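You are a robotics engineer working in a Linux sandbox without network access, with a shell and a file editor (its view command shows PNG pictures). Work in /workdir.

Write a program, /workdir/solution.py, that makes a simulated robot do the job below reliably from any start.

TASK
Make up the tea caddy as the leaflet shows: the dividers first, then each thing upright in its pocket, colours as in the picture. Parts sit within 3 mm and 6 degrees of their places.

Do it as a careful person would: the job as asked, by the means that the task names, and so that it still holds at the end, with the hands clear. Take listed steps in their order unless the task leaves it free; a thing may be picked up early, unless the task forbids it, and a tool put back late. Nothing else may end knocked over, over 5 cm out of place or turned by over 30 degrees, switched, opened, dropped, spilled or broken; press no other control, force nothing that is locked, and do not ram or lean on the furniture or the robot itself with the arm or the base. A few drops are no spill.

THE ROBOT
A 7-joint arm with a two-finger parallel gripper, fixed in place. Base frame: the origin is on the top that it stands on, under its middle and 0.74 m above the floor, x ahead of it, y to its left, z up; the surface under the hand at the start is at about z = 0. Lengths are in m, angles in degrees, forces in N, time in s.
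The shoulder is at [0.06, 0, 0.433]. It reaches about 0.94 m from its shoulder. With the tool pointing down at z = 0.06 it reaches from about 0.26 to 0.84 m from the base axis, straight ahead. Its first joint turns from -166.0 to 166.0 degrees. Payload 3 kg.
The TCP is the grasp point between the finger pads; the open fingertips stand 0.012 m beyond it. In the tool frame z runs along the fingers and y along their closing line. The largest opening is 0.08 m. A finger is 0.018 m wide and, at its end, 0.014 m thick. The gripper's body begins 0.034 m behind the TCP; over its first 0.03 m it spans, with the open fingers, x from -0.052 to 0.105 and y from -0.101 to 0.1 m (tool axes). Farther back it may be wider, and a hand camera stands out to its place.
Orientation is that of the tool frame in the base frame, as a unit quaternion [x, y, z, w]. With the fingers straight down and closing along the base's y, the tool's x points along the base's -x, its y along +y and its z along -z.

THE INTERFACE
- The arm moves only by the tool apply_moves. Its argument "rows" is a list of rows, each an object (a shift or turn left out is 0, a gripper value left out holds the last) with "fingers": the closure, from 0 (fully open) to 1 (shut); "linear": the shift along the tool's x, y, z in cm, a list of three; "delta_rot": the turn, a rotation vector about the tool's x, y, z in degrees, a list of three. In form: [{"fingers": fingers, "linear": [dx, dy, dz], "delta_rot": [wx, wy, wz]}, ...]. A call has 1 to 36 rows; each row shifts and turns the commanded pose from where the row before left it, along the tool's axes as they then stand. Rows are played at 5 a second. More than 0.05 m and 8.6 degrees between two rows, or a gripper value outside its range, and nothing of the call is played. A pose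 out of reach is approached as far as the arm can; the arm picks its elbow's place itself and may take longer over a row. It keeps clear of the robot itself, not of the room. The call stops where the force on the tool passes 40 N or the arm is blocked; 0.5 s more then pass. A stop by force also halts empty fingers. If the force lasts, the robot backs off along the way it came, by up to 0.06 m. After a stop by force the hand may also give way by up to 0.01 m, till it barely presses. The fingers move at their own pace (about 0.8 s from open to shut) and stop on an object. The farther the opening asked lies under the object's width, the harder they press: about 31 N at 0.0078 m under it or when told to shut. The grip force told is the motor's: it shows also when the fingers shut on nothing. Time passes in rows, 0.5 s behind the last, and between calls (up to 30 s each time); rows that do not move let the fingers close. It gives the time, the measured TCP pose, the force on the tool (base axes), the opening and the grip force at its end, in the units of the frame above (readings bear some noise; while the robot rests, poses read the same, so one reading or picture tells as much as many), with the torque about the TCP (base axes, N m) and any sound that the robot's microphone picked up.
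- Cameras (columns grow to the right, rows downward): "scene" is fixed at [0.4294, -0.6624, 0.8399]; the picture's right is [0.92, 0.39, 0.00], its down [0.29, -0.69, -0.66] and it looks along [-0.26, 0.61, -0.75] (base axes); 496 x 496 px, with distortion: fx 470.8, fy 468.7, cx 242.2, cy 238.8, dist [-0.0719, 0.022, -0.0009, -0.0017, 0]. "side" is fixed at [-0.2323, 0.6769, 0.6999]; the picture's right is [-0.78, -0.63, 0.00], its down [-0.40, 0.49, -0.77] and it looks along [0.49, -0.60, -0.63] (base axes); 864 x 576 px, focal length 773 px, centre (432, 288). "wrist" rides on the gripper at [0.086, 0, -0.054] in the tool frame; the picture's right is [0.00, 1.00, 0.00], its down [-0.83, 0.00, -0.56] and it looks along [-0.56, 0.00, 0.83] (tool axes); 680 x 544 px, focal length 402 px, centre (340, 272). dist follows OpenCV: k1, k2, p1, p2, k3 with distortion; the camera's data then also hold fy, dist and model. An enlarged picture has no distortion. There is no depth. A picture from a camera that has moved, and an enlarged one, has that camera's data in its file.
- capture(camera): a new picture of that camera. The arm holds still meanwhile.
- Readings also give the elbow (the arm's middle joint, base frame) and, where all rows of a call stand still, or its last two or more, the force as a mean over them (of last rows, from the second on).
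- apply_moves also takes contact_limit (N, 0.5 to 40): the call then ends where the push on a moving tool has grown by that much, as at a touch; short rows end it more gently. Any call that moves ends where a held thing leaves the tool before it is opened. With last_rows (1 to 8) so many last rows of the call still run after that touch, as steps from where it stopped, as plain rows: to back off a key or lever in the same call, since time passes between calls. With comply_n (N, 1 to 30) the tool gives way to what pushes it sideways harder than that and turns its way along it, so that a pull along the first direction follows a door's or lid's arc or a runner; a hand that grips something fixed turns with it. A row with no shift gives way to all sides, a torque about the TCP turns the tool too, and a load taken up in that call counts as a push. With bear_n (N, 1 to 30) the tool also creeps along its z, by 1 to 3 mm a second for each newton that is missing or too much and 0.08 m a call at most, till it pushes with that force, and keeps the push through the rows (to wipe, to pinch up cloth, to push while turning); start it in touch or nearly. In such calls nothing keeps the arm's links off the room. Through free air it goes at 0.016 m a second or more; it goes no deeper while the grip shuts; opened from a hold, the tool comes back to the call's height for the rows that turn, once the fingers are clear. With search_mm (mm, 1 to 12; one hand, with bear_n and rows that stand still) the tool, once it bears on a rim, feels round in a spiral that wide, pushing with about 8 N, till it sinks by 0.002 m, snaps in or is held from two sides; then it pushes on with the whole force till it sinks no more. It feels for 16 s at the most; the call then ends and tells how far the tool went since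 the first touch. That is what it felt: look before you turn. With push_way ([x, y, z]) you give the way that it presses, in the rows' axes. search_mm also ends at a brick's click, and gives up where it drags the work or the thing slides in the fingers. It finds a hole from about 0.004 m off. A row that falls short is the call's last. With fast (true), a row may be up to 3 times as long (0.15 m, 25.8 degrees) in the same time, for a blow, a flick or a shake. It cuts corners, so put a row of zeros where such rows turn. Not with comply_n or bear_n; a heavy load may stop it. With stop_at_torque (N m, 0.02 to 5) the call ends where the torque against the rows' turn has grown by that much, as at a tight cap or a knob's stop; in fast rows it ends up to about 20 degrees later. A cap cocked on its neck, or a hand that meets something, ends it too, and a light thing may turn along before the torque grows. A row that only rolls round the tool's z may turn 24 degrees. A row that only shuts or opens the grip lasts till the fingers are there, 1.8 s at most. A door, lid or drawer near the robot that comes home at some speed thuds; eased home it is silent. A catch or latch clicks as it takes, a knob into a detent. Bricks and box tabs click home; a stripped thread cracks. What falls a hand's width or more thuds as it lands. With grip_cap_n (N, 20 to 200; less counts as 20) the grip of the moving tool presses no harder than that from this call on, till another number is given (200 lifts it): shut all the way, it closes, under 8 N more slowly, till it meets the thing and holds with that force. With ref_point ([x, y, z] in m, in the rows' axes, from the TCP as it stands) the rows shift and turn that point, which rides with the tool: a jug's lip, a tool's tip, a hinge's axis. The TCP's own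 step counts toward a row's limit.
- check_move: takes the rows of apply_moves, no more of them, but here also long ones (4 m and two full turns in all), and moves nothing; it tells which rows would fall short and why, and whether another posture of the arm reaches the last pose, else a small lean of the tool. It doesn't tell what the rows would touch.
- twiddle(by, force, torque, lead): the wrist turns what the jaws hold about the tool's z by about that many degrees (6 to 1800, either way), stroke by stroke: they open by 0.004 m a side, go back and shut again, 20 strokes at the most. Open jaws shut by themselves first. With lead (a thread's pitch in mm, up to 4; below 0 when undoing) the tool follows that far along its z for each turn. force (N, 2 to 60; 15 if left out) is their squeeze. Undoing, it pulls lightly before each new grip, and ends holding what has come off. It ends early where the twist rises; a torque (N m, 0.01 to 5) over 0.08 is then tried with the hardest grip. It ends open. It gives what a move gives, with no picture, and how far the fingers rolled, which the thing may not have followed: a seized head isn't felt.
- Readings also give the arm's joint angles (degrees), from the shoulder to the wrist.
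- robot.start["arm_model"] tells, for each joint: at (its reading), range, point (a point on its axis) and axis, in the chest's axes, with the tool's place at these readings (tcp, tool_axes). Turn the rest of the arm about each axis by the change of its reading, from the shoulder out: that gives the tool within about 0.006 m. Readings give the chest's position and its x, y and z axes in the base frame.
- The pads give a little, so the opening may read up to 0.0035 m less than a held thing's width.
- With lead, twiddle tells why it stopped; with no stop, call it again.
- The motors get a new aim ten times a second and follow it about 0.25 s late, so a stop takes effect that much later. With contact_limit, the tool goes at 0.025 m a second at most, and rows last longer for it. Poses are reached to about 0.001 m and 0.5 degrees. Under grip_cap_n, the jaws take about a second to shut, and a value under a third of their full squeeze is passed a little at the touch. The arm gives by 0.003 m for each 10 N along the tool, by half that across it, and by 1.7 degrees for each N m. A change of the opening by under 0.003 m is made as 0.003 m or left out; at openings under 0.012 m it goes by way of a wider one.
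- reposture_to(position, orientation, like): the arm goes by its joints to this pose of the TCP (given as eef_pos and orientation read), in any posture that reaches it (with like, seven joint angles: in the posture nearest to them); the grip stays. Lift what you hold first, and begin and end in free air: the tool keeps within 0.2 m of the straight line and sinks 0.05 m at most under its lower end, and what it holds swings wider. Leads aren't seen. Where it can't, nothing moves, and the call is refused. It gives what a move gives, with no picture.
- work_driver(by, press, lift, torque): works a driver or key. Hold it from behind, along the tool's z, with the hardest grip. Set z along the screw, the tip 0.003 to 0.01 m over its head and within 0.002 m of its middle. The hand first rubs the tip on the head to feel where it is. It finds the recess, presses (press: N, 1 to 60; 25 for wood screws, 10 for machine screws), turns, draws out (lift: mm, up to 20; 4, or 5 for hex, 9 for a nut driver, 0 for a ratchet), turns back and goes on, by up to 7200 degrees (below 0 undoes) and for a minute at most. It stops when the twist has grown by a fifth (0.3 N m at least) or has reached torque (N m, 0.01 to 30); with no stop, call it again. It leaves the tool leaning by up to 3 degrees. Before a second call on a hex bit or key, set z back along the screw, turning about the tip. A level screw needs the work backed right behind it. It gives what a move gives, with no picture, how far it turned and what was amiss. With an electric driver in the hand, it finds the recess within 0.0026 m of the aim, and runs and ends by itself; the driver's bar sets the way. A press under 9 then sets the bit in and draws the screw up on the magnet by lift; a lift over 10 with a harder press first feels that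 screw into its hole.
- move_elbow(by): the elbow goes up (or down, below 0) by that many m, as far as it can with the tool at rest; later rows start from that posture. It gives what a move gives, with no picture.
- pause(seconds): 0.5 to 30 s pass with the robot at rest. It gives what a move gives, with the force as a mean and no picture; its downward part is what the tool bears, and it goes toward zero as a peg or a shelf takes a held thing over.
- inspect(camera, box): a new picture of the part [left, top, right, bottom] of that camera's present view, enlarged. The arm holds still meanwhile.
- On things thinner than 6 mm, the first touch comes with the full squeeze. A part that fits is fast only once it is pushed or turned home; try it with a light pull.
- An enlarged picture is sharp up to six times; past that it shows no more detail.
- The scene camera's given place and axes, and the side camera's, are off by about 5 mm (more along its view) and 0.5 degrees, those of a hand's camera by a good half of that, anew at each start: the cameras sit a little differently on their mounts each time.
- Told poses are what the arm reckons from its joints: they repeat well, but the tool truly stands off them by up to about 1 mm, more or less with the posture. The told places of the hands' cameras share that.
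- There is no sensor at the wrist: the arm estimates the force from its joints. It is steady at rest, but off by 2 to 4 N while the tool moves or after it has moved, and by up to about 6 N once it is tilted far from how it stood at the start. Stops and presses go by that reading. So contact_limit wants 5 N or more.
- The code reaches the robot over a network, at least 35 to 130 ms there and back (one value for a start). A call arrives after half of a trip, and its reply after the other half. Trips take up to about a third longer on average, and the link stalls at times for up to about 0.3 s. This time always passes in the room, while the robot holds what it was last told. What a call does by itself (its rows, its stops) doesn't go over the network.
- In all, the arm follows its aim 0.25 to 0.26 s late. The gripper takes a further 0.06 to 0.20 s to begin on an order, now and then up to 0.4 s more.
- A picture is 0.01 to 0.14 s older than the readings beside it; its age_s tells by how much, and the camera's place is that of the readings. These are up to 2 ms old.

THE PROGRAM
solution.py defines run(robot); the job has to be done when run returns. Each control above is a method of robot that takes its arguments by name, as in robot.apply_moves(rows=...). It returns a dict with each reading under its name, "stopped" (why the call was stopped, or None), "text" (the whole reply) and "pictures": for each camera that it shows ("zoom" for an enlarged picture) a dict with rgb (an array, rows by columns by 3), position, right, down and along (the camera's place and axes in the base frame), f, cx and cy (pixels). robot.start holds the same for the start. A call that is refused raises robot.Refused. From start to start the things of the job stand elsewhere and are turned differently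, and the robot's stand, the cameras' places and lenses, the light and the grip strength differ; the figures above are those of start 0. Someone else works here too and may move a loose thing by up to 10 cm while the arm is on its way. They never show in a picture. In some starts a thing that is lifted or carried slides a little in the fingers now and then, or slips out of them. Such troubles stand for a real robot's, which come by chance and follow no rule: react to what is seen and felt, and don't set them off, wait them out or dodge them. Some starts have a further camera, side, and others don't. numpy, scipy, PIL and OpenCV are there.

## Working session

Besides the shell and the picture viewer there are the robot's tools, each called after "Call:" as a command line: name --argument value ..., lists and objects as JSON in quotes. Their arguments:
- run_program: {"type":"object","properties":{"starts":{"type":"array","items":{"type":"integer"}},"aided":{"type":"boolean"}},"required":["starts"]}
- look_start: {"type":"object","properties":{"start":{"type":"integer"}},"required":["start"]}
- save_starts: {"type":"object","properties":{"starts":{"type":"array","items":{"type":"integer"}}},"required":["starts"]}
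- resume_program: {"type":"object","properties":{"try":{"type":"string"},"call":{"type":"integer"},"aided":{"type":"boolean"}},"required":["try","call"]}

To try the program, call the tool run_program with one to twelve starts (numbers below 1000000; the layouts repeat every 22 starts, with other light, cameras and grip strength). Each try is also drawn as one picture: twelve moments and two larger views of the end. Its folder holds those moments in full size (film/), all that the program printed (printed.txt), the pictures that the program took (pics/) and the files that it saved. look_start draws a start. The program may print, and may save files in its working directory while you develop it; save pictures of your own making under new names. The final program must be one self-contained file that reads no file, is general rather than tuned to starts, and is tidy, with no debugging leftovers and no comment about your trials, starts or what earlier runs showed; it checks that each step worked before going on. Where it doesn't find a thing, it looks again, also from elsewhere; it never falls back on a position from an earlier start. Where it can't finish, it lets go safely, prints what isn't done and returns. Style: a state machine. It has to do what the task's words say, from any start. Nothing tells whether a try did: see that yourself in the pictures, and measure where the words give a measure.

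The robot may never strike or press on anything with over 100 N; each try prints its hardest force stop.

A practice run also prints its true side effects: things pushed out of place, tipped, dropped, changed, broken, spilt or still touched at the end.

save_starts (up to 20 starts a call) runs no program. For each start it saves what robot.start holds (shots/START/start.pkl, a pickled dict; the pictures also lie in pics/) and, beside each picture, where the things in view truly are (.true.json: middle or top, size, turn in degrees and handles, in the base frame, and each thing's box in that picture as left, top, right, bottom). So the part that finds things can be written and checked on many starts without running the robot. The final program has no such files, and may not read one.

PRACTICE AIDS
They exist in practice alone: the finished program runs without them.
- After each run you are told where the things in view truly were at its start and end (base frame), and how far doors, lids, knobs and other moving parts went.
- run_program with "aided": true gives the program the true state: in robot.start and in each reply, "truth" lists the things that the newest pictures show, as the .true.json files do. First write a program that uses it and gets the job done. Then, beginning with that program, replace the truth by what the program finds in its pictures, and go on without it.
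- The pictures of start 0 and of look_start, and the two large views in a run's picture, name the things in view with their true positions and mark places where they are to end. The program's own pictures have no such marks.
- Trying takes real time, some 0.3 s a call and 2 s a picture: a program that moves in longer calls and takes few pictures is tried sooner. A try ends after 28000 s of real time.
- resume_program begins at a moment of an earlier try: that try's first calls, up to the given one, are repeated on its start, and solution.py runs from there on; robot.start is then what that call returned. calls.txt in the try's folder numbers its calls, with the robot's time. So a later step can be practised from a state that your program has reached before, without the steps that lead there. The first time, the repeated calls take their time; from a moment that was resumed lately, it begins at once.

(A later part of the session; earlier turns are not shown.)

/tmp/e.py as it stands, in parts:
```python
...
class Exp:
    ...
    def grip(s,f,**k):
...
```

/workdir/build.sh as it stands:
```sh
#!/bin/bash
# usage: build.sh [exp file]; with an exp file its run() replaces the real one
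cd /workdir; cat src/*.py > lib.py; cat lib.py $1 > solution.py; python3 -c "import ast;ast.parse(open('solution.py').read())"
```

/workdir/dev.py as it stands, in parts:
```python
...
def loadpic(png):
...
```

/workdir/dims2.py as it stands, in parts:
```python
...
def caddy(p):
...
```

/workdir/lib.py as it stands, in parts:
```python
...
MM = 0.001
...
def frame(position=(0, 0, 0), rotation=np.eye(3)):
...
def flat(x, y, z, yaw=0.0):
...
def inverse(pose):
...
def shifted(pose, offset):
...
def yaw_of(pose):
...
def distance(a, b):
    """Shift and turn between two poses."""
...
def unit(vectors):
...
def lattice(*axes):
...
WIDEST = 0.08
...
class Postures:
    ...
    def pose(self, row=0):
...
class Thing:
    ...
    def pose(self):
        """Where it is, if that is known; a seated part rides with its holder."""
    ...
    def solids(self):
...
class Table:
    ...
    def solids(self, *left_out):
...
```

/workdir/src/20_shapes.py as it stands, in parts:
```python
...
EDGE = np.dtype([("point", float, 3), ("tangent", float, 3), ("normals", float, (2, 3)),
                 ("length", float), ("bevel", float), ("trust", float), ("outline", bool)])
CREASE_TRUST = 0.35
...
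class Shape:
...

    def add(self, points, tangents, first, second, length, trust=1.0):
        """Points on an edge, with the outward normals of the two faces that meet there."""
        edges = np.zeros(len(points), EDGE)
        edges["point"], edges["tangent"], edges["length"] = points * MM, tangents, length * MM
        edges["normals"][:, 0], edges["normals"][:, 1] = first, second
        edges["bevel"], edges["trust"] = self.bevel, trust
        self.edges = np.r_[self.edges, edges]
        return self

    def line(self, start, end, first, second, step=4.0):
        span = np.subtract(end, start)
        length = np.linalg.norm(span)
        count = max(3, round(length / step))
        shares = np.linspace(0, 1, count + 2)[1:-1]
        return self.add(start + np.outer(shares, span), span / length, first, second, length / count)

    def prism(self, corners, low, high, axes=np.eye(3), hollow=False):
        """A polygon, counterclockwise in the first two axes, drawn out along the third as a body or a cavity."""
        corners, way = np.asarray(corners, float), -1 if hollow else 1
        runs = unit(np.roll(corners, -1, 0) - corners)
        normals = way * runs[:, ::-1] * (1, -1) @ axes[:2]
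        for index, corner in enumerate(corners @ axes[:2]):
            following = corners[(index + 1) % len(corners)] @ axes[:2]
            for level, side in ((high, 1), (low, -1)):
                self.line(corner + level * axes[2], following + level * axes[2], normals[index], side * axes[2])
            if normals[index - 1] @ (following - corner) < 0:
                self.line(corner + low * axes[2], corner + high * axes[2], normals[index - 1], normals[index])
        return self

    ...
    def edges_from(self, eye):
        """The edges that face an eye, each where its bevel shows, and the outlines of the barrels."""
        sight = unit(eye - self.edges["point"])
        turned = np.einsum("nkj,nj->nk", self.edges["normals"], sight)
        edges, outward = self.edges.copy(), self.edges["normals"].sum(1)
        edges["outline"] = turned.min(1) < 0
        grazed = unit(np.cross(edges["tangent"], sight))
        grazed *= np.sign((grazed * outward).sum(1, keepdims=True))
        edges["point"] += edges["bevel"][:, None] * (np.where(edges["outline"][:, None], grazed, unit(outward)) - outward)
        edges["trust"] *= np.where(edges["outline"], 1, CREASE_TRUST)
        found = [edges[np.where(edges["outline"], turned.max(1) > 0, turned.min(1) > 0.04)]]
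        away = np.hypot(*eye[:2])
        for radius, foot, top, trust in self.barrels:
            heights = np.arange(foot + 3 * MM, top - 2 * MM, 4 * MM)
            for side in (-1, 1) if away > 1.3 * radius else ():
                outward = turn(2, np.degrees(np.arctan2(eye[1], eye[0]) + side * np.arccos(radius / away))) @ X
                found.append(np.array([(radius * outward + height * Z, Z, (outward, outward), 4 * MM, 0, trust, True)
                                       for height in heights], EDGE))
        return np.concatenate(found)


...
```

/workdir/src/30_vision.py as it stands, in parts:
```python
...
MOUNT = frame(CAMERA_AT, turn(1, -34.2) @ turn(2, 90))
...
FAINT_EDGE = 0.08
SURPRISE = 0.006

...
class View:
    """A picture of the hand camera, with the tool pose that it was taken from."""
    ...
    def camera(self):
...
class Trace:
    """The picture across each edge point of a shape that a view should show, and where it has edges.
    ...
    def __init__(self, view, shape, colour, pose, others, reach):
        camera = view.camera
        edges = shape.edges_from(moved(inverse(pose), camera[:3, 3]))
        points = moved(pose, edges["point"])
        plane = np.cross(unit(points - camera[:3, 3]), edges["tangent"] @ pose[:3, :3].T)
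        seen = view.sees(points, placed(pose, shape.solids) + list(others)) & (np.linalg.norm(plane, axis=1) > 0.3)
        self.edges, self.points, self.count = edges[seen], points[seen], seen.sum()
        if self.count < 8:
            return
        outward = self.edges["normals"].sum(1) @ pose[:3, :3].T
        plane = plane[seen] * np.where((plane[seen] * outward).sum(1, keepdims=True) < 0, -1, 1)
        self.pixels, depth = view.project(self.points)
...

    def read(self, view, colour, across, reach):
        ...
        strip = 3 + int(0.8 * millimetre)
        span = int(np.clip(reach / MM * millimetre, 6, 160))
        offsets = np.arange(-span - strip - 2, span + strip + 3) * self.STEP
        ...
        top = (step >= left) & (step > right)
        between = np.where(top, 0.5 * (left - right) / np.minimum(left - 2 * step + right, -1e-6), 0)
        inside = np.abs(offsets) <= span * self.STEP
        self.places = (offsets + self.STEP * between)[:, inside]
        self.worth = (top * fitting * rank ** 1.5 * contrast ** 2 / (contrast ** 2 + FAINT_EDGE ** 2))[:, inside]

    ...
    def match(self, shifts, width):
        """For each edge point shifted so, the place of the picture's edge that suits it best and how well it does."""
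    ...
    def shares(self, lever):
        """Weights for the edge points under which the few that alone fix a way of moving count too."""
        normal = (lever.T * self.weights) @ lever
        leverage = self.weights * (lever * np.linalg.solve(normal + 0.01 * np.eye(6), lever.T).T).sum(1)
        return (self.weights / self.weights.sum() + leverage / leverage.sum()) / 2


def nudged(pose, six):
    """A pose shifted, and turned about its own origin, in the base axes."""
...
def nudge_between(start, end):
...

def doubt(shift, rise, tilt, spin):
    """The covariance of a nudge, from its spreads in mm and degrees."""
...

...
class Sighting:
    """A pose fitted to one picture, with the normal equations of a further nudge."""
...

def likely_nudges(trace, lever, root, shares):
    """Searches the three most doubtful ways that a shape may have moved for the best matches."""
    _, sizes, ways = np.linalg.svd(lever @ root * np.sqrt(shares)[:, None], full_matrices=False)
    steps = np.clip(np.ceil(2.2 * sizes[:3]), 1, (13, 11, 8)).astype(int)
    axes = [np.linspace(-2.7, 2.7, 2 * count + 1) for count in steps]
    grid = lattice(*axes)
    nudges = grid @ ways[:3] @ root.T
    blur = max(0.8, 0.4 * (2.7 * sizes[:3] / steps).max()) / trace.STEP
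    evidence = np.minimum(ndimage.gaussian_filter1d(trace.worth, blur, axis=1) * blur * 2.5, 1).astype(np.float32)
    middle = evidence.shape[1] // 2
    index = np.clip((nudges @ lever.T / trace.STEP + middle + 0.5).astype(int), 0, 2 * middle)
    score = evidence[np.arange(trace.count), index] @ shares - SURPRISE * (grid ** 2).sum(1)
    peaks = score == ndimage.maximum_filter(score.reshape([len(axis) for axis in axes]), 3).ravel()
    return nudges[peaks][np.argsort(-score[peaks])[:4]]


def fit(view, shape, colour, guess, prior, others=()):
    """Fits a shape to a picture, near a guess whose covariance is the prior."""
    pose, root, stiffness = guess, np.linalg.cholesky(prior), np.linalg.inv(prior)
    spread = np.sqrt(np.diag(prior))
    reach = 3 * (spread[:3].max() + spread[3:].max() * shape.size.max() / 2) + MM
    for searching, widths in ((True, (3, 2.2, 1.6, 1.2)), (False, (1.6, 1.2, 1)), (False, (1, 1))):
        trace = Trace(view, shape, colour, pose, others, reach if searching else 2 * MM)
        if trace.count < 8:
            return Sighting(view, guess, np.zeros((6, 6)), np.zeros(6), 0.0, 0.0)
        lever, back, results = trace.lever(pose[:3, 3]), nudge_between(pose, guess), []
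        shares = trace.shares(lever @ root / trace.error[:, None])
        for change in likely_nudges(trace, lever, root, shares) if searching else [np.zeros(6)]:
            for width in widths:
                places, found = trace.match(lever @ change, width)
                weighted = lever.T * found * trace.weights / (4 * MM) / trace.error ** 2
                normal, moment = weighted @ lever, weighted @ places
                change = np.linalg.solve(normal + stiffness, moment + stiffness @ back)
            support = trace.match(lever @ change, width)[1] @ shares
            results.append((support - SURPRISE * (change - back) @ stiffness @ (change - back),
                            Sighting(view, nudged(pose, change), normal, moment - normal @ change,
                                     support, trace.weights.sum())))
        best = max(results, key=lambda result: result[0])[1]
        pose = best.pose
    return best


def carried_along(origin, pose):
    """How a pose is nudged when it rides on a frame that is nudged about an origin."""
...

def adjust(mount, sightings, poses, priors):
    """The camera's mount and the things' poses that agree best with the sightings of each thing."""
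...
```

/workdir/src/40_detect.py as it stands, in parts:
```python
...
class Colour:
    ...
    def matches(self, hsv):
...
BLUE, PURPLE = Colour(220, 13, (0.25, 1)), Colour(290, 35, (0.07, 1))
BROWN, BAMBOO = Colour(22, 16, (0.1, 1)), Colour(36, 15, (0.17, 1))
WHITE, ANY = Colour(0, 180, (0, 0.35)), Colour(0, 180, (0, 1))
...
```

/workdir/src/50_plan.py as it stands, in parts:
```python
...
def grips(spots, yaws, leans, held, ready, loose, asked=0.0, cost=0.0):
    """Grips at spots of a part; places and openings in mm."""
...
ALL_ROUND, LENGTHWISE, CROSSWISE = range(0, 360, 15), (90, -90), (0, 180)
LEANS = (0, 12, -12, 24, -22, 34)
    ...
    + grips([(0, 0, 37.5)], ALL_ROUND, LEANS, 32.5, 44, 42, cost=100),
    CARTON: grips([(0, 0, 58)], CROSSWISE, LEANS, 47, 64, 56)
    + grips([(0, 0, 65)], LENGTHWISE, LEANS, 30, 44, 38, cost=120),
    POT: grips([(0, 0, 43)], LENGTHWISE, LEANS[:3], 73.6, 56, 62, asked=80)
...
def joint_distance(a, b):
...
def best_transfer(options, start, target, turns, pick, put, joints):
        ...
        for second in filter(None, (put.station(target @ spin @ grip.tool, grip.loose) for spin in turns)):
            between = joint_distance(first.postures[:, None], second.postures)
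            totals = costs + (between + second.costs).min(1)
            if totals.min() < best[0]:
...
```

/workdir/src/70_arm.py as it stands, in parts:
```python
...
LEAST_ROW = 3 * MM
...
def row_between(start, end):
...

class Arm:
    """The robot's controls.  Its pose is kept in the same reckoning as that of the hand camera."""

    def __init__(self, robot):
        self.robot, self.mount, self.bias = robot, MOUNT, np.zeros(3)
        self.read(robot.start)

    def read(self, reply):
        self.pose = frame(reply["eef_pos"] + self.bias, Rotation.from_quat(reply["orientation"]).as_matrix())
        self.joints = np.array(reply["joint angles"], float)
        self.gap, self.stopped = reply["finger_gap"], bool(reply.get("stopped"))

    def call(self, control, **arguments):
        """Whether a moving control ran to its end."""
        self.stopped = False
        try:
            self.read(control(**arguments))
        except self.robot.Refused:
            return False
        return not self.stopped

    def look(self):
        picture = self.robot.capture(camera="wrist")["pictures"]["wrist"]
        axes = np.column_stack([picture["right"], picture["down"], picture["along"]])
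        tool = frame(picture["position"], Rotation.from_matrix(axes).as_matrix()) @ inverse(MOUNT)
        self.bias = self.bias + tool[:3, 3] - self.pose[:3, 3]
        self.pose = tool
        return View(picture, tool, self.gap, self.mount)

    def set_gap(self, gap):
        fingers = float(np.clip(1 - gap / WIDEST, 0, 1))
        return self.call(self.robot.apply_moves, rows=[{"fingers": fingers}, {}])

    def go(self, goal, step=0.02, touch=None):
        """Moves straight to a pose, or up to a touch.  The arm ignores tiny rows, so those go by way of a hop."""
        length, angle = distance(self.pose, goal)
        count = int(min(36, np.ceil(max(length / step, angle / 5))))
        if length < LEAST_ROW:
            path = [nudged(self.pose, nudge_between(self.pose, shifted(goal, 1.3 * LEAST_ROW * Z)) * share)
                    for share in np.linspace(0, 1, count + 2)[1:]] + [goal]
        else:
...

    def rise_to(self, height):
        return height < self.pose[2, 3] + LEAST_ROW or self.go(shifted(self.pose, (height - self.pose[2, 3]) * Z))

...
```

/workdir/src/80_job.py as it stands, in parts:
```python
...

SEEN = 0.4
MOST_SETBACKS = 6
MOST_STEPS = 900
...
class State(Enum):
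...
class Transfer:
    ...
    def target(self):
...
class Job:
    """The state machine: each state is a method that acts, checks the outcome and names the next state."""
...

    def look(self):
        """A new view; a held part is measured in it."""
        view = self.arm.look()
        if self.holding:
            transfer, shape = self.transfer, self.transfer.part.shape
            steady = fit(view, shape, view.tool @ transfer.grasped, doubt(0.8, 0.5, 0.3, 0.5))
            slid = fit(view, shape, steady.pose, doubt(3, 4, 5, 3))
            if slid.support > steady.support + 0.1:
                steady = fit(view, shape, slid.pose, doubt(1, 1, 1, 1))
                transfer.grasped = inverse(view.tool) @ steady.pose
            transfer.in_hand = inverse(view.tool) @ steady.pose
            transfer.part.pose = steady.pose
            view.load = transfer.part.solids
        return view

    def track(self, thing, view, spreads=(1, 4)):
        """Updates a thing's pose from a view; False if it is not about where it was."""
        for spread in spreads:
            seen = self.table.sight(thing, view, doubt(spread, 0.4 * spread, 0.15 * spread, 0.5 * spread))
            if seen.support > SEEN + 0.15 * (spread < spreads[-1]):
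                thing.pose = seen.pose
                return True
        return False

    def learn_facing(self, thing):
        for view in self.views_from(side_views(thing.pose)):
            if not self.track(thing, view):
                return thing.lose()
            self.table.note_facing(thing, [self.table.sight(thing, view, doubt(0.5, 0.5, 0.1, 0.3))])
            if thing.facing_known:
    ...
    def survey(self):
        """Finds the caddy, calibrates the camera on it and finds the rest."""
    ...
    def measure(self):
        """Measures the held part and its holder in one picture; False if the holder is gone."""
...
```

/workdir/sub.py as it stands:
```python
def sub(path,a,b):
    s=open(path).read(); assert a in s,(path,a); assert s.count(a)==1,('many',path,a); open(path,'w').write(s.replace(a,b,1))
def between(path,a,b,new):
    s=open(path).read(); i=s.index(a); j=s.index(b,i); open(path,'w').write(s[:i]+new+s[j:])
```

```bash
cd /workdir; python3 - <<'EOF'
from sub import *
p='src/20_shapes.py'
sub(p,'''("length", float), ("bevel", float), ("trust", float), ("outline", bool)])''','''("length", float), ("bevel", float), ("trust", float), ("concave", bool), ("outline", bool)])''')
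sub(p,'''    def add(self, points, tangents, first, second, length, trust=1.0):''','''    def add(self, points, tangents, first, second, length, trust=1.0, concave=False):''')
sub(p,'''        edges["bevel"], edges["trust"] = self.bevel, trust''','''        edges["bevel"], edges["trust"], edges["concave"] = 0 if concave else self.bevel, trust, concave''')
sub(p,'''first, second, step=4.0):
        span''','''first, second, step=4.0, concave=False):
        span''')
sub(p,"first, second, length / count)","first, second, length / count, 1.0, concave)")
sub(p,'''            if normals[index - 1] @ (following - corner) < 0:
                self.line(corner + low * axes[2], corner + high * axes[2], normals[index - 1], normals[index])
''','''            self.line(corner + low * axes[2], corner + high * axes[2], normals[index - 1], normals[index],
                      concave=normals[index - 1] @ (following - corner) > 0)
''')
sub(p,'''        edges["outline"] = turned.min(1) < 0
''','''        edges["outline"] = (turned.min(1) < 0) & ~edges["concave"]
''')
sub(p,'''                found.append(np.array([(radius * outward + height * Z, Z, (outward, outward), 4 * MM, 0, trust, True)
                                       for height in heights], EDGE))''','''                found.append(np.array([(radius * outward + height * Z, Z, (outward, outward), 4 * MM, 0, trust, False, True)
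                                       for height in heights], EDGE))''')
p='src/40_detect.py'
sub(p,"Colour(22, 16, (0.1, 1)), Colour(36, 15, (0.17, 1))","Colour(23, 15, (0.1, 1)), Colour(40, 10.5, (0.17, 1))")
p='src/30_vision.py'
between(p,'def likely_nudges(','def carried_along(','''def likely_nudges(trace, lever, root, shares):
    """Searches the three most doubtful ways that a shape may have moved for the best matches."""
    _, sizes, ways = np.linalg.svd(lever @ root * np.sqrt(shares)[:, None], full_matrices=False)
    steps = np.maximum(3.5 * sizes[:3], 1)
    steps = np.ceil(steps * min(1, np.cbrt(3e5 / trace.count / steps.prod()))).astype(int)
    axes = [np.linspace(-2.8, 2.8, 2 * count + 1) for count in steps]
    grid = lattice(*axes)
    nudges = grid @ ways[:3] @ root.T
    blur = max(0.8, 1.3 * (sizes[:3] / steps).max(), np.median(trace.error) / 2) / trace.STEP
    evidence = np.minimum(ndimage.gaussian_filter1d(trace.worth, blur, axis=1) * blur * 2.5, 1).astype(np.float32)
    middle = evidence.shape[1] // 2
    index = np.clip((nudges @ lever.T / trace.STEP + middle + 0.5).astype(int), 0, 2 * middle)
    score = evidence[np.arange(trace.count), index] @ shares - SURPRISE * (grid ** 2).sum(1)
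    peaks = score == ndimage.maximum_filter(score.reshape([len(axis) for axis in axes]), 3).ravel()
    peaks &= score > score.max() - 0.15
    return nudges[peaks][np.argsort(-score[peaks])[:6]]


def fit(view, shape, colour, guess, prior, others=()):
    """Fits a shape to a picture, near a guess whose covariance is the prior."""
    root, stiffness, spread = np.linalg.cholesky(prior), np.linalg.inv(prior), np.sqrt(np.diag(prior))
    nothing = Sighting(view, guess, np.zeros((6, 6)), np.zeros(6), 0.0, 0.0)

    def settled(pose, widths):
        trace = Trace(view, shape, colour, pose, others, 2.5 * MM)
        if trace.count < FEWEST_POINTS:
            return nothing
        lever, back, change = trace.lever(pose[:3, 3]), nudge_between(pose, guess), np.zeros(6)
        for width in widths:
            places, found = trace.match(lever @ change, width)
            weighted = lever.T * found * trace.weights / (4 * MM) / trace.error ** 2
            normal, moment = weighted @ lever, weighted @ places
            change = np.linalg.solve(normal + stiffness, moment + stiffness @ back)
        support = trace.match(lever @ change, 1)[1] @ trace.shares(lever @ root)
        return Sighting(view, nudged(pose, change), normal, moment - normal @ change, support, trace.weights.sum())

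    def merit(sighting):
        change = nudge_between(guess, sighting.pose)
        return sighting.support - SURPRISE * change @ stiffness @ change

    wide = Trace(view, shape, colour, guess, others, 3 * (spread[:3].max() + spread[3:].max() * shape.size.max() / 2) + MM)
    if wide.count < FEWEST_POINTS:
        return nothing
    lever = wide.lever(guess[:3, 3])
    starts = likely_nudges(wide, lever, root, wide.shares(lever @ root))
    best = max((settled(nudged(guess, start), (2.6, 2, 1.5, 1.2, 1)) for start in starts), key=merit)
    return settled(best.pose, (1.3, 1, 1))


''')
sub(p,'''        normal = (lever.T * self.weights) @ lever
''','''        lever = lever / self.error[:, None]
        normal = (lever.T * self.weights) @ lever
''')
sub(p,"if self.count < 8:","if self.count < FEWEST_POINTS:")
sub(p,"SURPRISE = 0.006","SURPRISE = 0.005\nFEWEST_POINTS = 8")
sub(p,"millimetre, 6, 160))","millimetre, 6, 240))")
EOF
./build.sh; python3 - < tfit.py
```

```text
18 long divider  sup 0.87 len 461 d [ 0.76 -0.36  0.73  0.07 -0.02 -0.04] | max [0.1  0.46 0.73] bad 0 minsup 0.81 false 0.42 0.13s
19 long divider  sup 0.89 len 446 d [ 0.19 -3.28  1.05 -0.03  0.02 -0.04] | max [0.09 6.11 0.79] bad 2 minsup 0.81 false 0.82 0.11s
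20 long divider H sup 0.75 len 237 d [-0.29 -1.87 -0.89  0.63  0.67 -0.04] | max [0.51 4.1  1.92] bad 5 minsup 0.74 false 0.00 0.10s
22 caddy  sup 0.78 len 910 d [ 0.14 -0.21 -0.01 -0.02  0.02 -0.03] | max [2.32 5.28 3.03] bad 1 minsup 0.46 false 0.57 0.15s
22 long divider H sup 0.87 len 229 d [-0.25 -0.01 -1.75  1.06  0.45 -0.03] | max [0.35 2.15 1.09] bad 2 minsup 0.79 false 0.00 0.06s
26 long divider  sup 0.92 len 461 d [-0.34  0.13 -1.95  0.23  0.03 -0.  ] | max [0.09 6.38 0.47] bad 1 minsup 0.85 false 0.83 0.07s
27 left divider  sup 0.87 len 308 d [ 0.4  -4.21 -0.48  0.06 -0.2   0.03] | max [5.72 6.7  1.77] bad 3 minsup 0.26 false 0.65 0.06s
29 left divider  sup 0.78 len 346 d [-4.85 -0.13  1.39  0.05 -0.43  0.08] | max [0.05 7.   0.55] bad 1 minsup 0.61 false 0.51 0.07s
30 left divider H sup 0.96 len 157 d [-0.07 -6.19  3.27 -2.19  0.35  0.06] | max [0.13 1.09 2.41] bad 2 minsup 0.94 false 0.00 0.05s
32 caddy  sup 0.77 len 897 d [ 0.12 -0.09  0.02  0.01 -0.01 -0.06] | max [0.05 0.03 0.08] bad 0 minsup 0.77 false 0.62 0.11s
32 left divider H sup 0.96 len 165 d [-9.34  0.44 -0.47  0.64 -0.28 -0.01] | max [1.17 0.24 3.02] bad 3 minsup 0.77 false 0.00 0.06s
57 pod block  sup 0.89 len 602 d [-0.53 -0.74  1.16 -0.23  0.38 -0.04] | max [0.1  0.07 0.05] bad 0 minsup 0.89 false 0.18 0.09s
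58 pod block  sup 0.83 len 512 d [-0.18  0.16  0.2  -0.15  0.38  0.09] | max [0.06 0.07 0.02] bad 0 minsup 0.82 false 0.29 0.11s
59 pod block H sup 0.78 len 477 d [-0.13 -0.    0.15 -0.04  0.37  0.02] | max [0.01 0.   0.01] bad 0 minsup 0.78 false 0.00 0.11s
61 caddy  sup 0.77 len 782 d [ 0.04  0.17 -0.08 -0.06 -0.21 -0.04] | max [0.06 0.17 0.03] bad 0 minsup 0.77 false 0.51 0.11s
61 pod block H sup 0.80 len 477 d [-0.17  0.01  0.13  0.02  0.41  0.  ] | max [0.01 0.01 0.  ] bad 0 minsup 0.79 false 0.00 0.10s
63 pod block  sup 0.74 len 468 d [-0.16 -0.32  0.14 -0.01  0.16 -0.04] | max [0.21 0.1  0.13] bad 0 minsup 0.74 false 0.27 0.08s
64 purple pod  sup 0.82 len 88 d [-0.37  0.08 -1.04  0.02 -0.02  0.  ] | max [0.24 0.49 1.48] bad 1 minsup 0.79 false 0.14 0.02s
65 purple pod  sup 0.83 len 88 d [-0.14 -0.24 -0.53 -0.01 -0.   -0.  ] | max [0.2  0.18 0.42] bad 0 minsup 0.81 false 0.15 0.03s
66 purple pod H sup 0.77 len 69 d [-0.07 -0.2  -0.29 -0.16  0.16  0.01] | max [0.52 0.6  0.48] bad 0 minsup 0.73 false 0.00 0.04s
68 caddy  sup 0.74 len 1228 d [ 0.34 -0.69  0.12  0.19 -0.1  -0.08] | max [0.   0.02 0.01] bad 0 minsup 0.73 false 0.61 0.21s
68 purple pod H sup 0.65 len 69 d [ 0.11 -0.04 -0.19 -0.05 -0.05  0.  ] | max [1.66 1.01 1.44] bad 1 minsup 0.55 false 0.00 0.04s
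72 gold pod  sup 0.83 len 91 d [-0.29  0.02 -0.07  0.02  0.01 -0.  ] | max [0.44 0.24 0.51] bad 0 minsup 0.82 false 0.17 0.03s
93 red carton  sup 0.96 len 303 d [ 0.57  0.31  0.63  0.02 -0.27  0.59] | max [0.1  0.25 0.21] bad 0 minsup 0.95 false 0.20 0.03s
94 red carton  sup 0.95 len 303 d [ 0.28 -0.15  0.52 -0.01 -0.39  0.1 ] | max [0.09 0.21 0.09] bad 0 minsup 0.95 false 0.29 0.06s
251 green carton  sup 0.63 len 303 d [-0.17  0.54 -0.16  0.17  0.06 -0.1 ] | max [0.18 0.26 0.46] bad 0 minsup 0.62 false 0.25 0.04s
252 sugar pot  sup 0.72 len 821 d [-1.19 -0.47  0.1  -0.12  0.45  0.03] | max [0.08 0.11 0.08] bad 0 minsup 0.72 false 0.40 0.07s
253 sugar pot  sup 0.69 len 671 d [-0.7   0.5  -0.15  0.09  0.07 -0.01] | max [0.28 0.24 0.26] bad 0 minsup 0.69 false 0.47 0.07s
254 sugar pot H sup 0.66 len 599 d [ 0.15 -0.05  0.06 -0.03 -0.1  -0.01] | max [2.64 1.5  1.85] bad 2 minsup 0.50 false 0.00 0.07s
256 caddy  sup 0.79 len 212 d [ 0.09  0.05  0.52  0.09  0.03 -0.07] | max [2.3  0.95 0.27] bad 4 minsup 0.71 false 0.31 0.07s
256 sugar pot H sup 0.60 len 599 d [ 0.4  -0.02  0.14 -0.25 -0.12  0.29] | max [2.12 1.8  1.33] bad 2 minsup 0.36 false 0.00 0.09s
260 sugar pot  sup 0.62 len 697 d [ 0.49  0.29 -0.05 -0.01 -0.42  0.27] | max [0.56 0.23 0.5 ] bad 0 minsup 0.63 false 0.41 0.13s
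261 lid  sup 0.86 len 402 d [-0.6  -0.03  0.58 -0.07  0.18 -0.01] | max [0.1  0.03 0.22] bad 0 minsup 0.85 false 0.45 0.07s
262 lid  sup 0.87 len 365 d [ 0.23  0.06  0.57 -0.11  0.22  0.11] | max [0.06 0.01 0.07] bad 0 minsup 0.85 false 0.45 0.08s
263 lid H sup 0.87 len 307 d [ 1.28  0.15  0.31 -0.15  1.04  0.08] | max [1.94 0.02 0.35] bad 2 minsup 0.69 false 0.00 0.09s
265 caddy  sup 0.76 len 402 d [ 0.3   0.75 -0.09 -0.02  0.01  0.12] | max [0.53 1.3  2.04] bad 1 minsup 0.68 false 0.59 0.12s
265 lid H sup 0.82 len 307 d [-0.44  0.22 -0.09  0.05  0.07  0.11] | max [0.58 1.06 0.66] bad 0 minsup 0.80 false 0.00 0.09s
```

```bash
cd /workdir; python3 - <<'EOF'
from sub import *
p='src/30_vision.py'
sub(p,'''        support = trace.match(lever @ change, 1)[1] @ trace.shares(lever @ root)
''','''        found = trace.match(lever @ change, 1)[1]
        overall = found @ trace.shares(lever @ root)
        fixing = trace.weights[:, None] * (unit(trace.slope) @ pose[:3, :2]) ** 2
        support = (overall + ((found @ fixing + 4 * MM * overall) / (fixing.sum(0) + 4 * MM)).min()) / 2
''')
sub(p,'''def adjust(mount''','''def doubt_in_hand(tool, pose, spreads):
    """The covariance of a nudge of a held thing, from spreads in mm and degrees about the tool's axes."""
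    change = carried_along(tool[:3, 3], pose) @ np.kron(np.diag([MM, np.radians(1)]), tool[:3, :3]) * spreads
    return change @ change.T


def adjust(mount''')
p='src/50_plan.py'
sub(p,"CROSSWISE, LEANS, 47, 64, 56)\n    + grips([(0, 0, 65)], LENGTHWISE, LEANS, 30, 44, 38, cost=120)","CROSSWISE, LEANS, 47, 64, 56, asked=45)\n    + grips([(0, 0, 65)], LENGTHWISE, LEANS, 30, 44, 38, asked=28, cost=120)")
p='src/70_arm.py'
between(p,'class Arm:','    def rise_to','''class Arm:
    """The robot's controls.

    Its pose is kept in the same reckoning as that of the hand camera.  Its aim is the pose that it
    was last told, from which the next rows go on.
    """

    def __init__(self, robot):
        self.robot, self.mount, self.bias = robot, MOUNT, np.zeros(3)
        self.read(robot.start)

    def read(self, reply):
        self.pose = self.aim = frame(reply["eef_pos"] + self.bias, Rotation.from_quat(reply["orientation"]).as_matrix())
        self.joints = np.array(reply["joint angles"], float)
        self.gap, self.stopped = reply["finger_gap"], bool(reply.get("stopped"))

    def call(self, control, **arguments):
        """Whether a moving control ran to its end."""
        self.stopped = False
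        try:
            self.read(control(**arguments))
        except self.robot.Refused:
            return False
        return not self.stopped

    def look(self):
        picture = self.robot.capture(camera="wrist")["pictures"]["wrist"]
        axes = np.column_stack([picture["right"], picture["down"], picture["along"]])
        tool = frame(picture["position"], Rotation.from_matrix(axes).as_matrix()) @ inverse(MOUNT)
        self.bias = self.bias + 0.3 * (tool[:3, 3] - self.pose[:3, 3])
        self.pose, self.aim = tool, between(self.aim, tool, 0.35)
        return View(picture, tool, self.gap, self.mount)

    def play(self, path, touch=None, **first_row):
        """Takes the tool through poses, a row for each; whether it got to the last."""
        rows = [row_between(a, b) for a, b in pairwise([self.aim] + path)]
        rows[0].update(first_row)
        limit = {"contact_limit": touch} if touch else {}
        shift, angle = np.inf, np.inf
        if self.call(self.robot.apply_moves, rows=rows, **limit):
            shift, angle = distance(self.pose, path[-1])
        if shift < 4 * MM and angle < 2:
            self.aim = path[-1]
        return self.aim is path[-1]

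    def set_gap(self, gap):
        return self.play([self.aim] * 2, fingers=float(np.clip(1 - gap / WIDEST, 0, 1)))

    def go(self, goal, step=0.02, touch=None):
        """Moves straight to a pose, or up to a touch.  The arm ignores tiny rows, so those go by way of a hop."""
        length, angle = distance(self.aim, goal)
        count = int(np.clip(np.ceil(max(length / step, angle / 5)), 1, 35))
        hop = length < LEAST_ROW
        end = shifted(goal, 1.3 * LEAST_ROW * Z) if hop else goal
        path = [between(self.aim, end, share) for share in np.linspace(0, 1, count + 1)[1:]]
        return self.play(path + [goal] * hop, touch)

''')
sub('src/30_vision.py','''def doubt(shift''','''def between(start, end, share):
    return nudged(start, nudge_between(start, end) * share)


def doubt(shift''')
sub(p,"path + [goal] * hop","path + [goal] if hop else path")
sub(p,"self.go(shifted(self.pose, (height - self.pose[2, 3]) * Z))","self.go(shifted(self.aim, (height - self.aim[2, 3]) * Z))")
sub('src/50_plan.py','''            between = joint_distance(first.postures[:, None], second.postures)
            totals = costs + (between + second.costs).min(1)''','''            totals = costs + (joint_distance(first.postures[:, None], second.postures) + second.costs).min(1)''')
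sub('src/30_vision.py','''        between = np.where(top,''','''        fraction = np.where(top,''')
sub('src/30_vision.py','self.STEP * between)','self.STEP * fraction)')
p='src/80_job.py'
between(p,'    def look(self):','    def learn_facing','''    def look(self):
        """A new view; a held part is measured in it."""
        view = self.arm.look()
        if self.holding:
            transfer, part = self.transfer, self.transfer.part

            def measured(pose, spreads):
                return fit(view, part.shape, part.colour, pose, doubt_in_hand(view.tool, pose, spreads))

            seen = measured(view.tool @ transfer.grasped, HELD_STEADY)
            slid = measured(seen.pose, HELD_SLID)
            if slid.support > seen.support + CLEARLY_BETTER:
                seen, transfer.grasped = slid, inverse(view.tool) @ slid.pose
            part.pose, transfer.in_hand = seen.pose, inverse(view.tool) @ seen.pose
            view.load = part.solids
        return view

    def track(self, thing, view, tilt=0.12):
        """Updates the pose of a standing thing from a view; False if it is not about where it was."""
        level = flat(*thing.pose[:3, 3], yaw_of(thing.pose))
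        seen, pushed = (fit(view, thing.shape, thing.colour, level, prior, self.table.solids(thing))
                        for prior in (doubt(0.8, 0.5, tilt, 0.4), doubt(4, 1 + tilt, tilt, 2.5)))
        if pushed.support > seen.support + CLEARLY_BETTER:
            seen = pushed
        if seen.support > SEEN:
            thing.pose = seen.pose
        return seen.support > SEEN

''')
sub(p,"SEEN = 0.4\n","SEEN, CLEARLY_BETTER = 0.42, 0.1\nHELD_STEADY, HELD_SLID = (0.6, 0.6, 0.6, 0.4, 0.3, 0.4), (4, 0.7, 4, 1.2, 4, 1.2)\n")
EOF
cat > exp/e7.py <<'EOF'

import pickle
np.set_printoptions(precision=2, suppress=True, linewidth=200)
U = np.array([1000] * 3 + [57.3] * 3)
def run(robot):
    job = Job(robot); job.survey(); arm, T = job.arm, job.table
    def report(tag):
        tr = job.transfer; before = T.caddy.pose; job.measure(); L = flat(0, 0, 0, yaw_of(tr.target))
        off = inverse(tr.target @ tr.spin) @ tr.part.pose
        tru = [t for t in robot.capture(camera='wrist')['truth'] if t['name'].endswith('divider') and np.linalg.norm(np.array(t['centre'][:2]) - tr.target[:2, 3]) < 0.02]
        print('  ', tag, 'off', nudge_between(np.eye(4), off) * U, 'hand', (nudge_between(inverse(tr.grip.tool), tr.in_hand) * U)[[0, 2, 4]], 'caddy', (nudge_between(before, T.caddy.pose) * U)[[0, 1, 5]], [(t['foot_top_z'], t['tilt']) for t in tru])
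    for n in range(2):
        st = State.CHOOSE
        while st is not State.INSERT:
            st = getattr(job, st.name.lower())()
        tr = job.transfer; print(tr.part.name); report('hover')
        def at(h, u=0, v=0, w=0): return tr.target @ tr.spin @ flat(u * MM, v * MM, h * MM, w) @ inverse(tr.in_hand)
        for method in ('wiggle', 'search'):
            for u, v, w in ((0, 1.2, 0), (1.2, 0, 0), (0, 0, 0.7 if n == 0 else 1.4), (-1, -1, 0.4)):
                arm.go(at(27, u, v, w)); job.measure(); arm.go(at(26, u, v, w))
                print(method, u, v, w)
                if method == 'search':
                    arm.go(at(23, u, v, w))
                    r = robot.apply_moves(rows=[{}] * 3, bear_n=6, search_mm=3); arm.read(r); print('    ', r['stopped'], r['t'], [l for l in r['text'].split('\n') if ':' not in l[:16]][:3])
                else:
                    arm.go(at(20, u, v, w), 2 * MM); f0 = robot.apply_moves(rows=[{}])['wrist_force']
                    k = np.arange(1, 25); rad = np.minimum(0.6 + k * 0.07, 2) * (k < 24); amp = 0.5 if n == 0 else 1
                    arm.play([at(20, u + r * np.cos(i * np.pi / 4), v + r * np.sin(i * np.pi / 4), w + amp * np.sin(i * 1.3) * (i < 24)) for i, r in zip(k, rad)])
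                    f1 = robot.apply_moves(rows=[{}])['wrist_force']
                    ok = arm.go(at(16, u, v, w), 2 * MM, 8); print('    ', f0, f1, ok)
                report('after')
                arm.go(shifted(arm.aim, (at(32)[2, 3] - arm.aim[2, 3]) * Z), 5 * MM); job.measure()
        st = State.ALIGN
        while st is not State.CHOOSE:
            print(st); st = getattr(job, st.name.lower())()
EOF
./build.sh exp/e7.py
```

```text
(no output)
```

Call:
run_program --starts '[3]' --aided true

```text
start 3: the program crashed; ended at 231 s after 165 calls; force stops 0; side effects: none; picture: runs/015_start3/film.png
truly, at the start (base frame, m): tea caddy middle [0.319, 0.0, 0.016], turned 89.0 degrees; long divider middle [0.39, 0.305, 0.015], turned -90.0 degrees; sugar pot lid middle [0.31, 0.235, 0.018], turned -90.0 degrees; short divider middle [0.34, 0.37, 0.015], turned -90.0 degrees; short divider middle [0.29, 0.37, 0.015], turned -90.0 degrees; purple coffee pod middle [0.202, -0.383, 0.02], turned -84.0 degrees; gold coffee pod middle [0.113, -0.329, 0.016], turned 32.0 degrees; teal coffee pod middle [0.262, -0.403, 0.02], turned -166.0 degrees; sugar pot middle [0.21, 0.235, 0.024], turned -90.0 degrees; pod block middle [0.21, 0.367, 0.021], turned -90.0 degrees; tea cup middle [0.284, -0.197, 0.035], turned -169.0 degrees; tea cup middle [0.273, -0.31, 0.035], turned -90.0 degrees; mint tea carton middle [0.37, -0.401, 0.036], turned -90.0 degrees; breakfast tea carton middle [0.37, -0.337, 0.036], turned -90.0 degrees; camomile tea carton middle [0.37, -0.209, 0.036], turned -90.0 degrees; jasmine tea carton middle [0.37, -0.273, 0.036], turned -90.0 degrees
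truly, at the end (base frame, m): tea caddy middle [0.32, 0.0, 0.016], turned 89.0 degrees; long divider middle [0.312, 0.0, 0.021], turned -91.0 degrees; sugar pot lid middle [0.31, 0.235, 0.018], turned -90.0 degrees; short divider middle [0.34, 0.37, 0.015], turned -90.0 degrees; short divider middle [0.29, 0.37, 0.015], turned -90.0 degrees; purple coffee pod middle [0.202, -0.383, 0.02], turned -84.0 degrees; gold coffee pod middle [0.113, -0.329, 0.016], turned 32.0 degrees; teal coffee pod middle [0.262, -0.403, 0.02], turned -166.0 degrees; sugar pot middle [0.21, 0.235, 0.024], turned -90.0 degrees; pod block middle [0.21, 0.367, 0.021], turned -90.0 degrees; tea cup middle [0.284, -0.197, 0.035], turned -169.0 degrees; tea cup middle [0.273, -0.31, 0.035], turned -90.0 degrees; mint tea carton middle [0.37, -0.401, 0.036], turned -90.0 degrees; breakfast tea carton middle [0.37, -0.337, 0.036], turned -90.0 degrees; camomile tea carton middle [0.37, -0.209, 0.036], turned -90.0 degrees; jasmine tea carton middle [0.37, -0.273, 0.036], turned -90.0 degrees
the tool went since the first touch: [0.0006, 0.0001, -0.0065]', 'stopped in row 3: it sank and bears again, or is held from two sides; the commanded pose is now the measured one']
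   after off [ 0.65  0.23 11.5  -0.17 -2.1   0.19] hand [-1.38 -1.33 -3.88] caddy [-0.29 -0.02 -0.03] [([0.01, 0.053], 5)]
search 1.2 0 0
     stopped in row 3: it sank and bears again, or is held from two sides; the commanded pose is now the measured one 166.7 ["joints allow a turn about the tool's z of: [330.0, -90.0]", 'the tool went since the first touch: [-0.0005, -0.0017, -0.0133]', 'stopped in row 3: it sank and bears again, or is held from two sides; the commanded pose is now the measured one']
   after off [-1.14  0.18  0.7   0.14  2.79  0.14] hand [-1.47 -1.4  -3.86] caddy [-0.   -0.11 -0.01] [([0.01, 0.032], 0)]
search 0 0 0.7
     stopped in row 3: it sank and bears again, or is held from two sides; the commanded pose is now the measured one 178.3 ["joints allow a turn about the tool's z of: [350.0, -80.0]", 'the tool went since the first touch: [0.0006, 0.003, -0.0123]', 'stopped in row 3: it sank and bears again, or is held from two sides; the commanded pose is now the measured one']
   after off [ 6.59 -0.05 11.05  0.55 -6.35  0.04] hand [-0.82 -0.58 -4.14] caddy [-0.07 -0.27 -0.02] [([0.01, 0.054], 5)]
search -1 -1 0.4
     stopped in row 3: it sank and bears again, or is held from two sides; the commanded pose is now the measured one 190.0 ["joints allow a turn about the tool's z of: [340.0, -80.0]", 'the tool went since the first touch: [-0.0003, 0.0001, -0.0076]', 'stopped in row 3: it sank and bears again, or is held from two sides; the commanded pose is now the measured one']
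   after off [ 0.58 -0.28  0.18  0.4   0.43  0.09] hand [-1.72 -1.17 -6.48] caddy [ 0.09 -0.18  0.01] [([0.01, 0.032], 0)]
State.ALIGN
State.INSERT
State.RELEASE
left divider: no way to its place
Not in place: left divider, right divider, pod block, purple pod, gold pod, teal pod, red carton, yellow carton, blue carton, green carton, sugar pot, lid, left cup, right cup
Traceback (most recent call last):
  File "solution.py", line 1809, in run
    st = getattr(job, st.name.lower())()
         ~~~~~~~^^^^^^^^^^^^^^^^^^^^^^
AttributeError: 'Job' object has no attribute 'done'
```

```bash
cd /workdir; cut -c1-330 runs/015_start3/printed.txt | head -40
```

```text
long divider
   hover off [-1.98 -0.44 27.21  0.35  0.77  0.11] hand [-1.89 -0.89 -0.91] caddy [ 0.01 -0.01 -0.01] [([0.036, 0.059], 0)]
wiggle 0 1.2 0
     [2.3, -1.2, 2.3] [1.9, 1.3, 1.7] True
   after off [ 1.57  1.36 17.48 -0.08 -0.72 -0.38] hand [-1.95 -1.03 -0.83] caddy [-0.08 -0.97  0.06] [([0.021, 0.054], 2)]
wiggle 1.2 0 0
     [1.8, 0.1, 0.9] [0.9, 0.0, 1.1] True
   after off [ 2.02 -0.5  17.24 -0.08 -0.58  0.27] hand [-2.   -1.1  -0.81] caddy [-0.15  0.03  0.02] [([0.021, 0.054], 3)]
wiggle 0 0 0.7
     [0.9, 4.2, 7.9] [1.7, -2.3, 1.4] True
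   after off [-1.16  0.04 16.28 -0.09  0.15  0.08] hand [-1.89 -0.86 -0.89] caddy [0.22 0.99 0.09] [([0.024, 0.049], 1)]
wiggle -1 -1 0.4
     [1.8, 0.0, 3.4] [2.0, 0.1, 0.5] True
   after off [-0.57 -1.04 16.81 -0.2   3.69  0.63] hand [-1.18 -0.96 -3.99] caddy [-0.2   0.35 -0.03] [([0.02, 0.054], 3)]
search 0 1.2 0
     stopped in row 3: it sank and bears again, or is held from two sides; the commanded pose is now the measured one 152.1 ["joints allow a turn about the tool's z of: [340.0, -80.0]", 'the tool went since the first touch: [0.0006, 0.0001, -0.0065]', 'stopped in row 3: it sank and bears again, or is held from two sides; the com
   after off [ 0.65  0.23 11.5  -0.17 -2.1   0.19] hand [-1.38 -1.33 -3.88] caddy [-0.29 -0.02 -0.03] [([0.01, 0.053], 5)]
search 1.2 0 0
     stopped in row 3: it sank and bears again, or is held from two sides; the commanded pose is now the measured one 166.7 ["joints allow a turn about the tool's z of: [330.0, -90.0]", 'the tool went since the first touch: [-0.0005, -0.0017, -0.0133]', 'stopped in row 3: it sank and bears again, or is held from two sides; the c
   after off [-1.14  0.18  0.7   0.14  2.79  0.14] hand [-1.47 -1.4  -3.86] caddy [-0.   -0.11 -0.01] [([0.01, 0.032], 0)]
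search 0 0 0.7
     stopped in row 3: it sank and bears again, or is held from two sides; the commanded pose is now the measured one 178.3 ["joints allow a turn about the tool's z of: [350.0, -80.0]", 'the tool went since the first touch: [0.0006, 0.003, -0.0123]', 'stopped in row 3: it sank and bears again, or is held from two sides; the comm
   after off [ 6.59 -0.05 11.05  0.55 -6.35  0.04] hand [-0.82 -0.58 -4.14] caddy [-0.07 -0.27 -0.02] [([0.01, 0.054], 5)]
search -1 -1 0.4
     stopped in row 3: it sank and bears again, or is held from two sides; the commanded pose is now the measured one 190.0 ["joints allow a turn about the tool's z of: [340.0, -80.0]", 'the tool went since the first touch: [-0.0003, 0.0001, -0.0076]', 'stopped in row 3: it sank and bears again, or is held from two sides; the co
   after off [ 0.58 -0.28  0.18  0.4   0.43  0.09] hand [-1.72 -1.17 -6.48] caddy [ 0.09 -0.18  0.01] [([0.01, 0.032], 0)]
State.ALIGN
State.INSERT
State.RELEASE
left divider: no way to its place
Not in place: left divider, right divider, pod block, purple pod, gold pod, teal pod, red carton, yellow carton, blue carton, green carton, sugar pot, lid, left cup, right cup
Traceback (most recent call last):
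  File "solution.py", line 1809, in run
    st = getattr(job, st.name.lower())()
         ~~~~~~~^^^^^^^^^^^^^^^^^^^^^^
AttributeError: 'Job' object has no attribute 'done'
```

```bash
cd /workdir; ls runs/015_start3/pics | tr '\n' ' '; python3 - <<EOF
from devr import *
fs=sorted(glob.glob('runs/015_start3/pics/*wrist.png'))
ims=[]
for k in (9,10,11,12,13,14,18,26):
    im=cv2.imread(fs[k])[...,::-1]; im=(255*(im/255)**0.8).astype(np.uint8); ims.append(cv2.resize(im[:,295:375],None,fx=2,fy=2,interpolation=cv2.INTER_CUBIC))
grid(ims,8,'v/s.png',[os.path.basename(fs[k])[:3] for k in (9,10,11,12,13,14,18,26)])
EOF
```

```text
000_scene.json 000_scene.png 000_side.json 000_side.png 000_wrist.json 000_wrist.png 005_wrist.json 005_wrist.png 008_wrist.json 008_wrist.png 012_wrist.json 012_wrist.png 016_wrist.json 016_wrist.png 021_wrist.json 021_wrist.png 025_wrist.json 025_wrist.png 028_wrist.json 028_wrist.png 032_wrist.json 032_wrist.png 035_wrist.json 035_wrist.png 043_wrist.json 043_wrist.png 046_wrist.json 046_wrist.png 051_wrist.json 051_wrist.png 056_wrist.json 056_wrist.png 058_wrist.json 058_wrist.png 061_wrist.json 061_wrist.png 063_wrist.json 063_wrist.png 064_wrist.json 064_wrist.png 065_wrist.json 065_wrist.png 067_wrist.json 067_wrist.png 076_wrist.json 076_wrist.png 077_wrist.json 077_wrist.png 079_wrist.json 079_wrist.png 082_wrist.json 082_wrist.png 090_wrist.json 090_wrist.png 091_wrist.json 091_wrist.png 093_wrist.json 093_wrist.png 095_wrist.json 095_wrist.png 104_wrist.json 104_wrist.png 105_wrist.json 105_wrist.png 107_wrist.json 107_wrist.png 109_wrist.json 109_wrist.png 118_wrist.json 118_wrist.png 119_wrist.json 119_wrist.png 121_wrist.json 121_wrist.png 123_wrist.json 123_wrist.png 128_wrist.json 128_wrist.png 129_wrist.json 129_wrist.png 131_wrist.json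 131_wrist.png 134_wrist.json 134_wrist.png 139_wrist.json 139_wrist.png 140_wrist.json 140_wrist.png 142_wrist.json 142_wrist.png 144_wrist.json 144_wrist.png 149_wrist.json 149_wrist.png 150_wrist.json 150_wrist.png 152_wrist.json 152_wrist.png 154_wrist.json 154_wrist.png 159_wrist.json 159_wrist.png 160_wrist.json 160_wrist.png 162_wrist.json 162_wrist.png 163_wrist.json 163_wrist.png 165_wrist.json 165_wrist.png 167_wrist.json 167_wrist.png 169_wrist.json 169_wrist.png 173_wrist.json 173_wrist.png 178_wrist.json 178_wrist.png 183_wrist.json 183_wrist.png 185_wrist.json 185_wrist.png 189_wrist.json 189_wrist.png 
```

View /workdir/v/s.png

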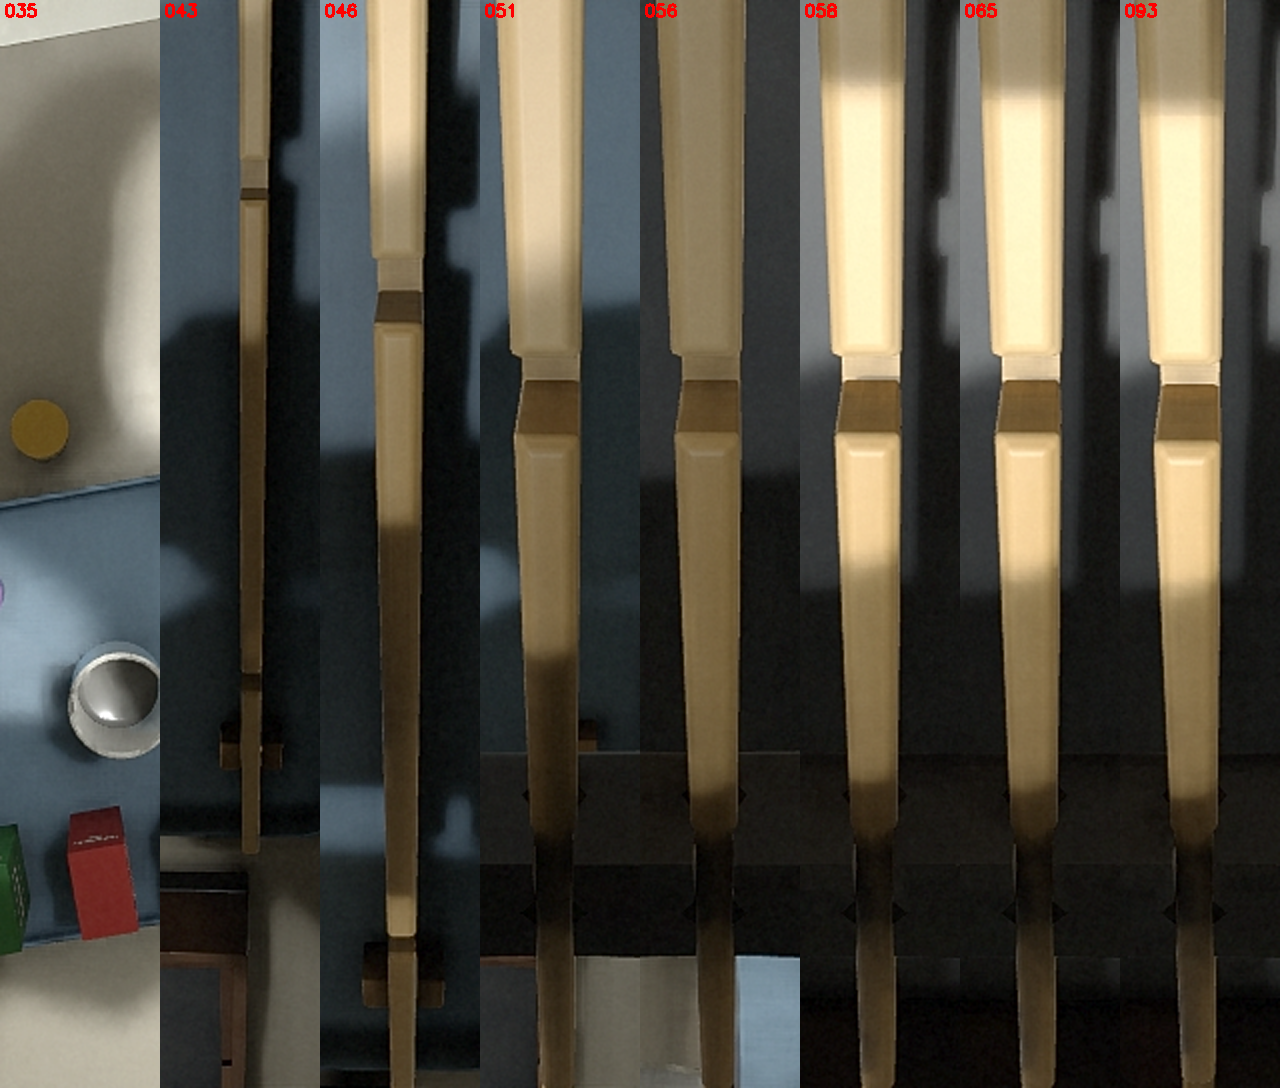

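```bash
cd /workdir; python3 - <<EOF
from devr import *
ks=['067','076','079','090','093','104','107','118','121','128','131','139','142','149','152','163']
ims=[]
for k in ks:
    im=cv2.imread('runs/015_start3/pics/%s_wrist.png'%k)[...,::-1]; im=(255*(im/255)**0.8).astype(np.uint8); ims.append(im[:,292:378])
    p=loadpic('runs/015_start3/pics/%s_wrist.png'%k); print(k,p['position'],np.degrees(np.arcsin(-p['along'][2])).round(2))
grid(ims,16,'v/s.png',ks)
EOF
```

```text
067 [0.31 0.09 0.11] 56.66
076 [0.31 0.09 0.1 ] 57.38
079 [0.31 0.09 0.12] 56.68
090 [0.31 0.09 0.1 ] 57.21
093 [0.31 0.09 0.12] 56.52
104 [0.31 0.08 0.1 ] 56.56
107 [0.31 0.09 0.12] 56.44
118 [0.31 0.09 0.1 ] 56.12
121 [0.31 0.08 0.12] 56.73
128 [0.31 0.08 0.1 ] 61.85
131 [0.31 0.08 0.12] 61.76
139 [0.31 0.08 0.09] 56.9
142 [0.32 0.08 0.12] 56.87
149 [0.32 0.08 0.11] 66.26
152 [0.32 0.08 0.13] 66.28
163 [0.32 0.08 0.12] 61.88
```

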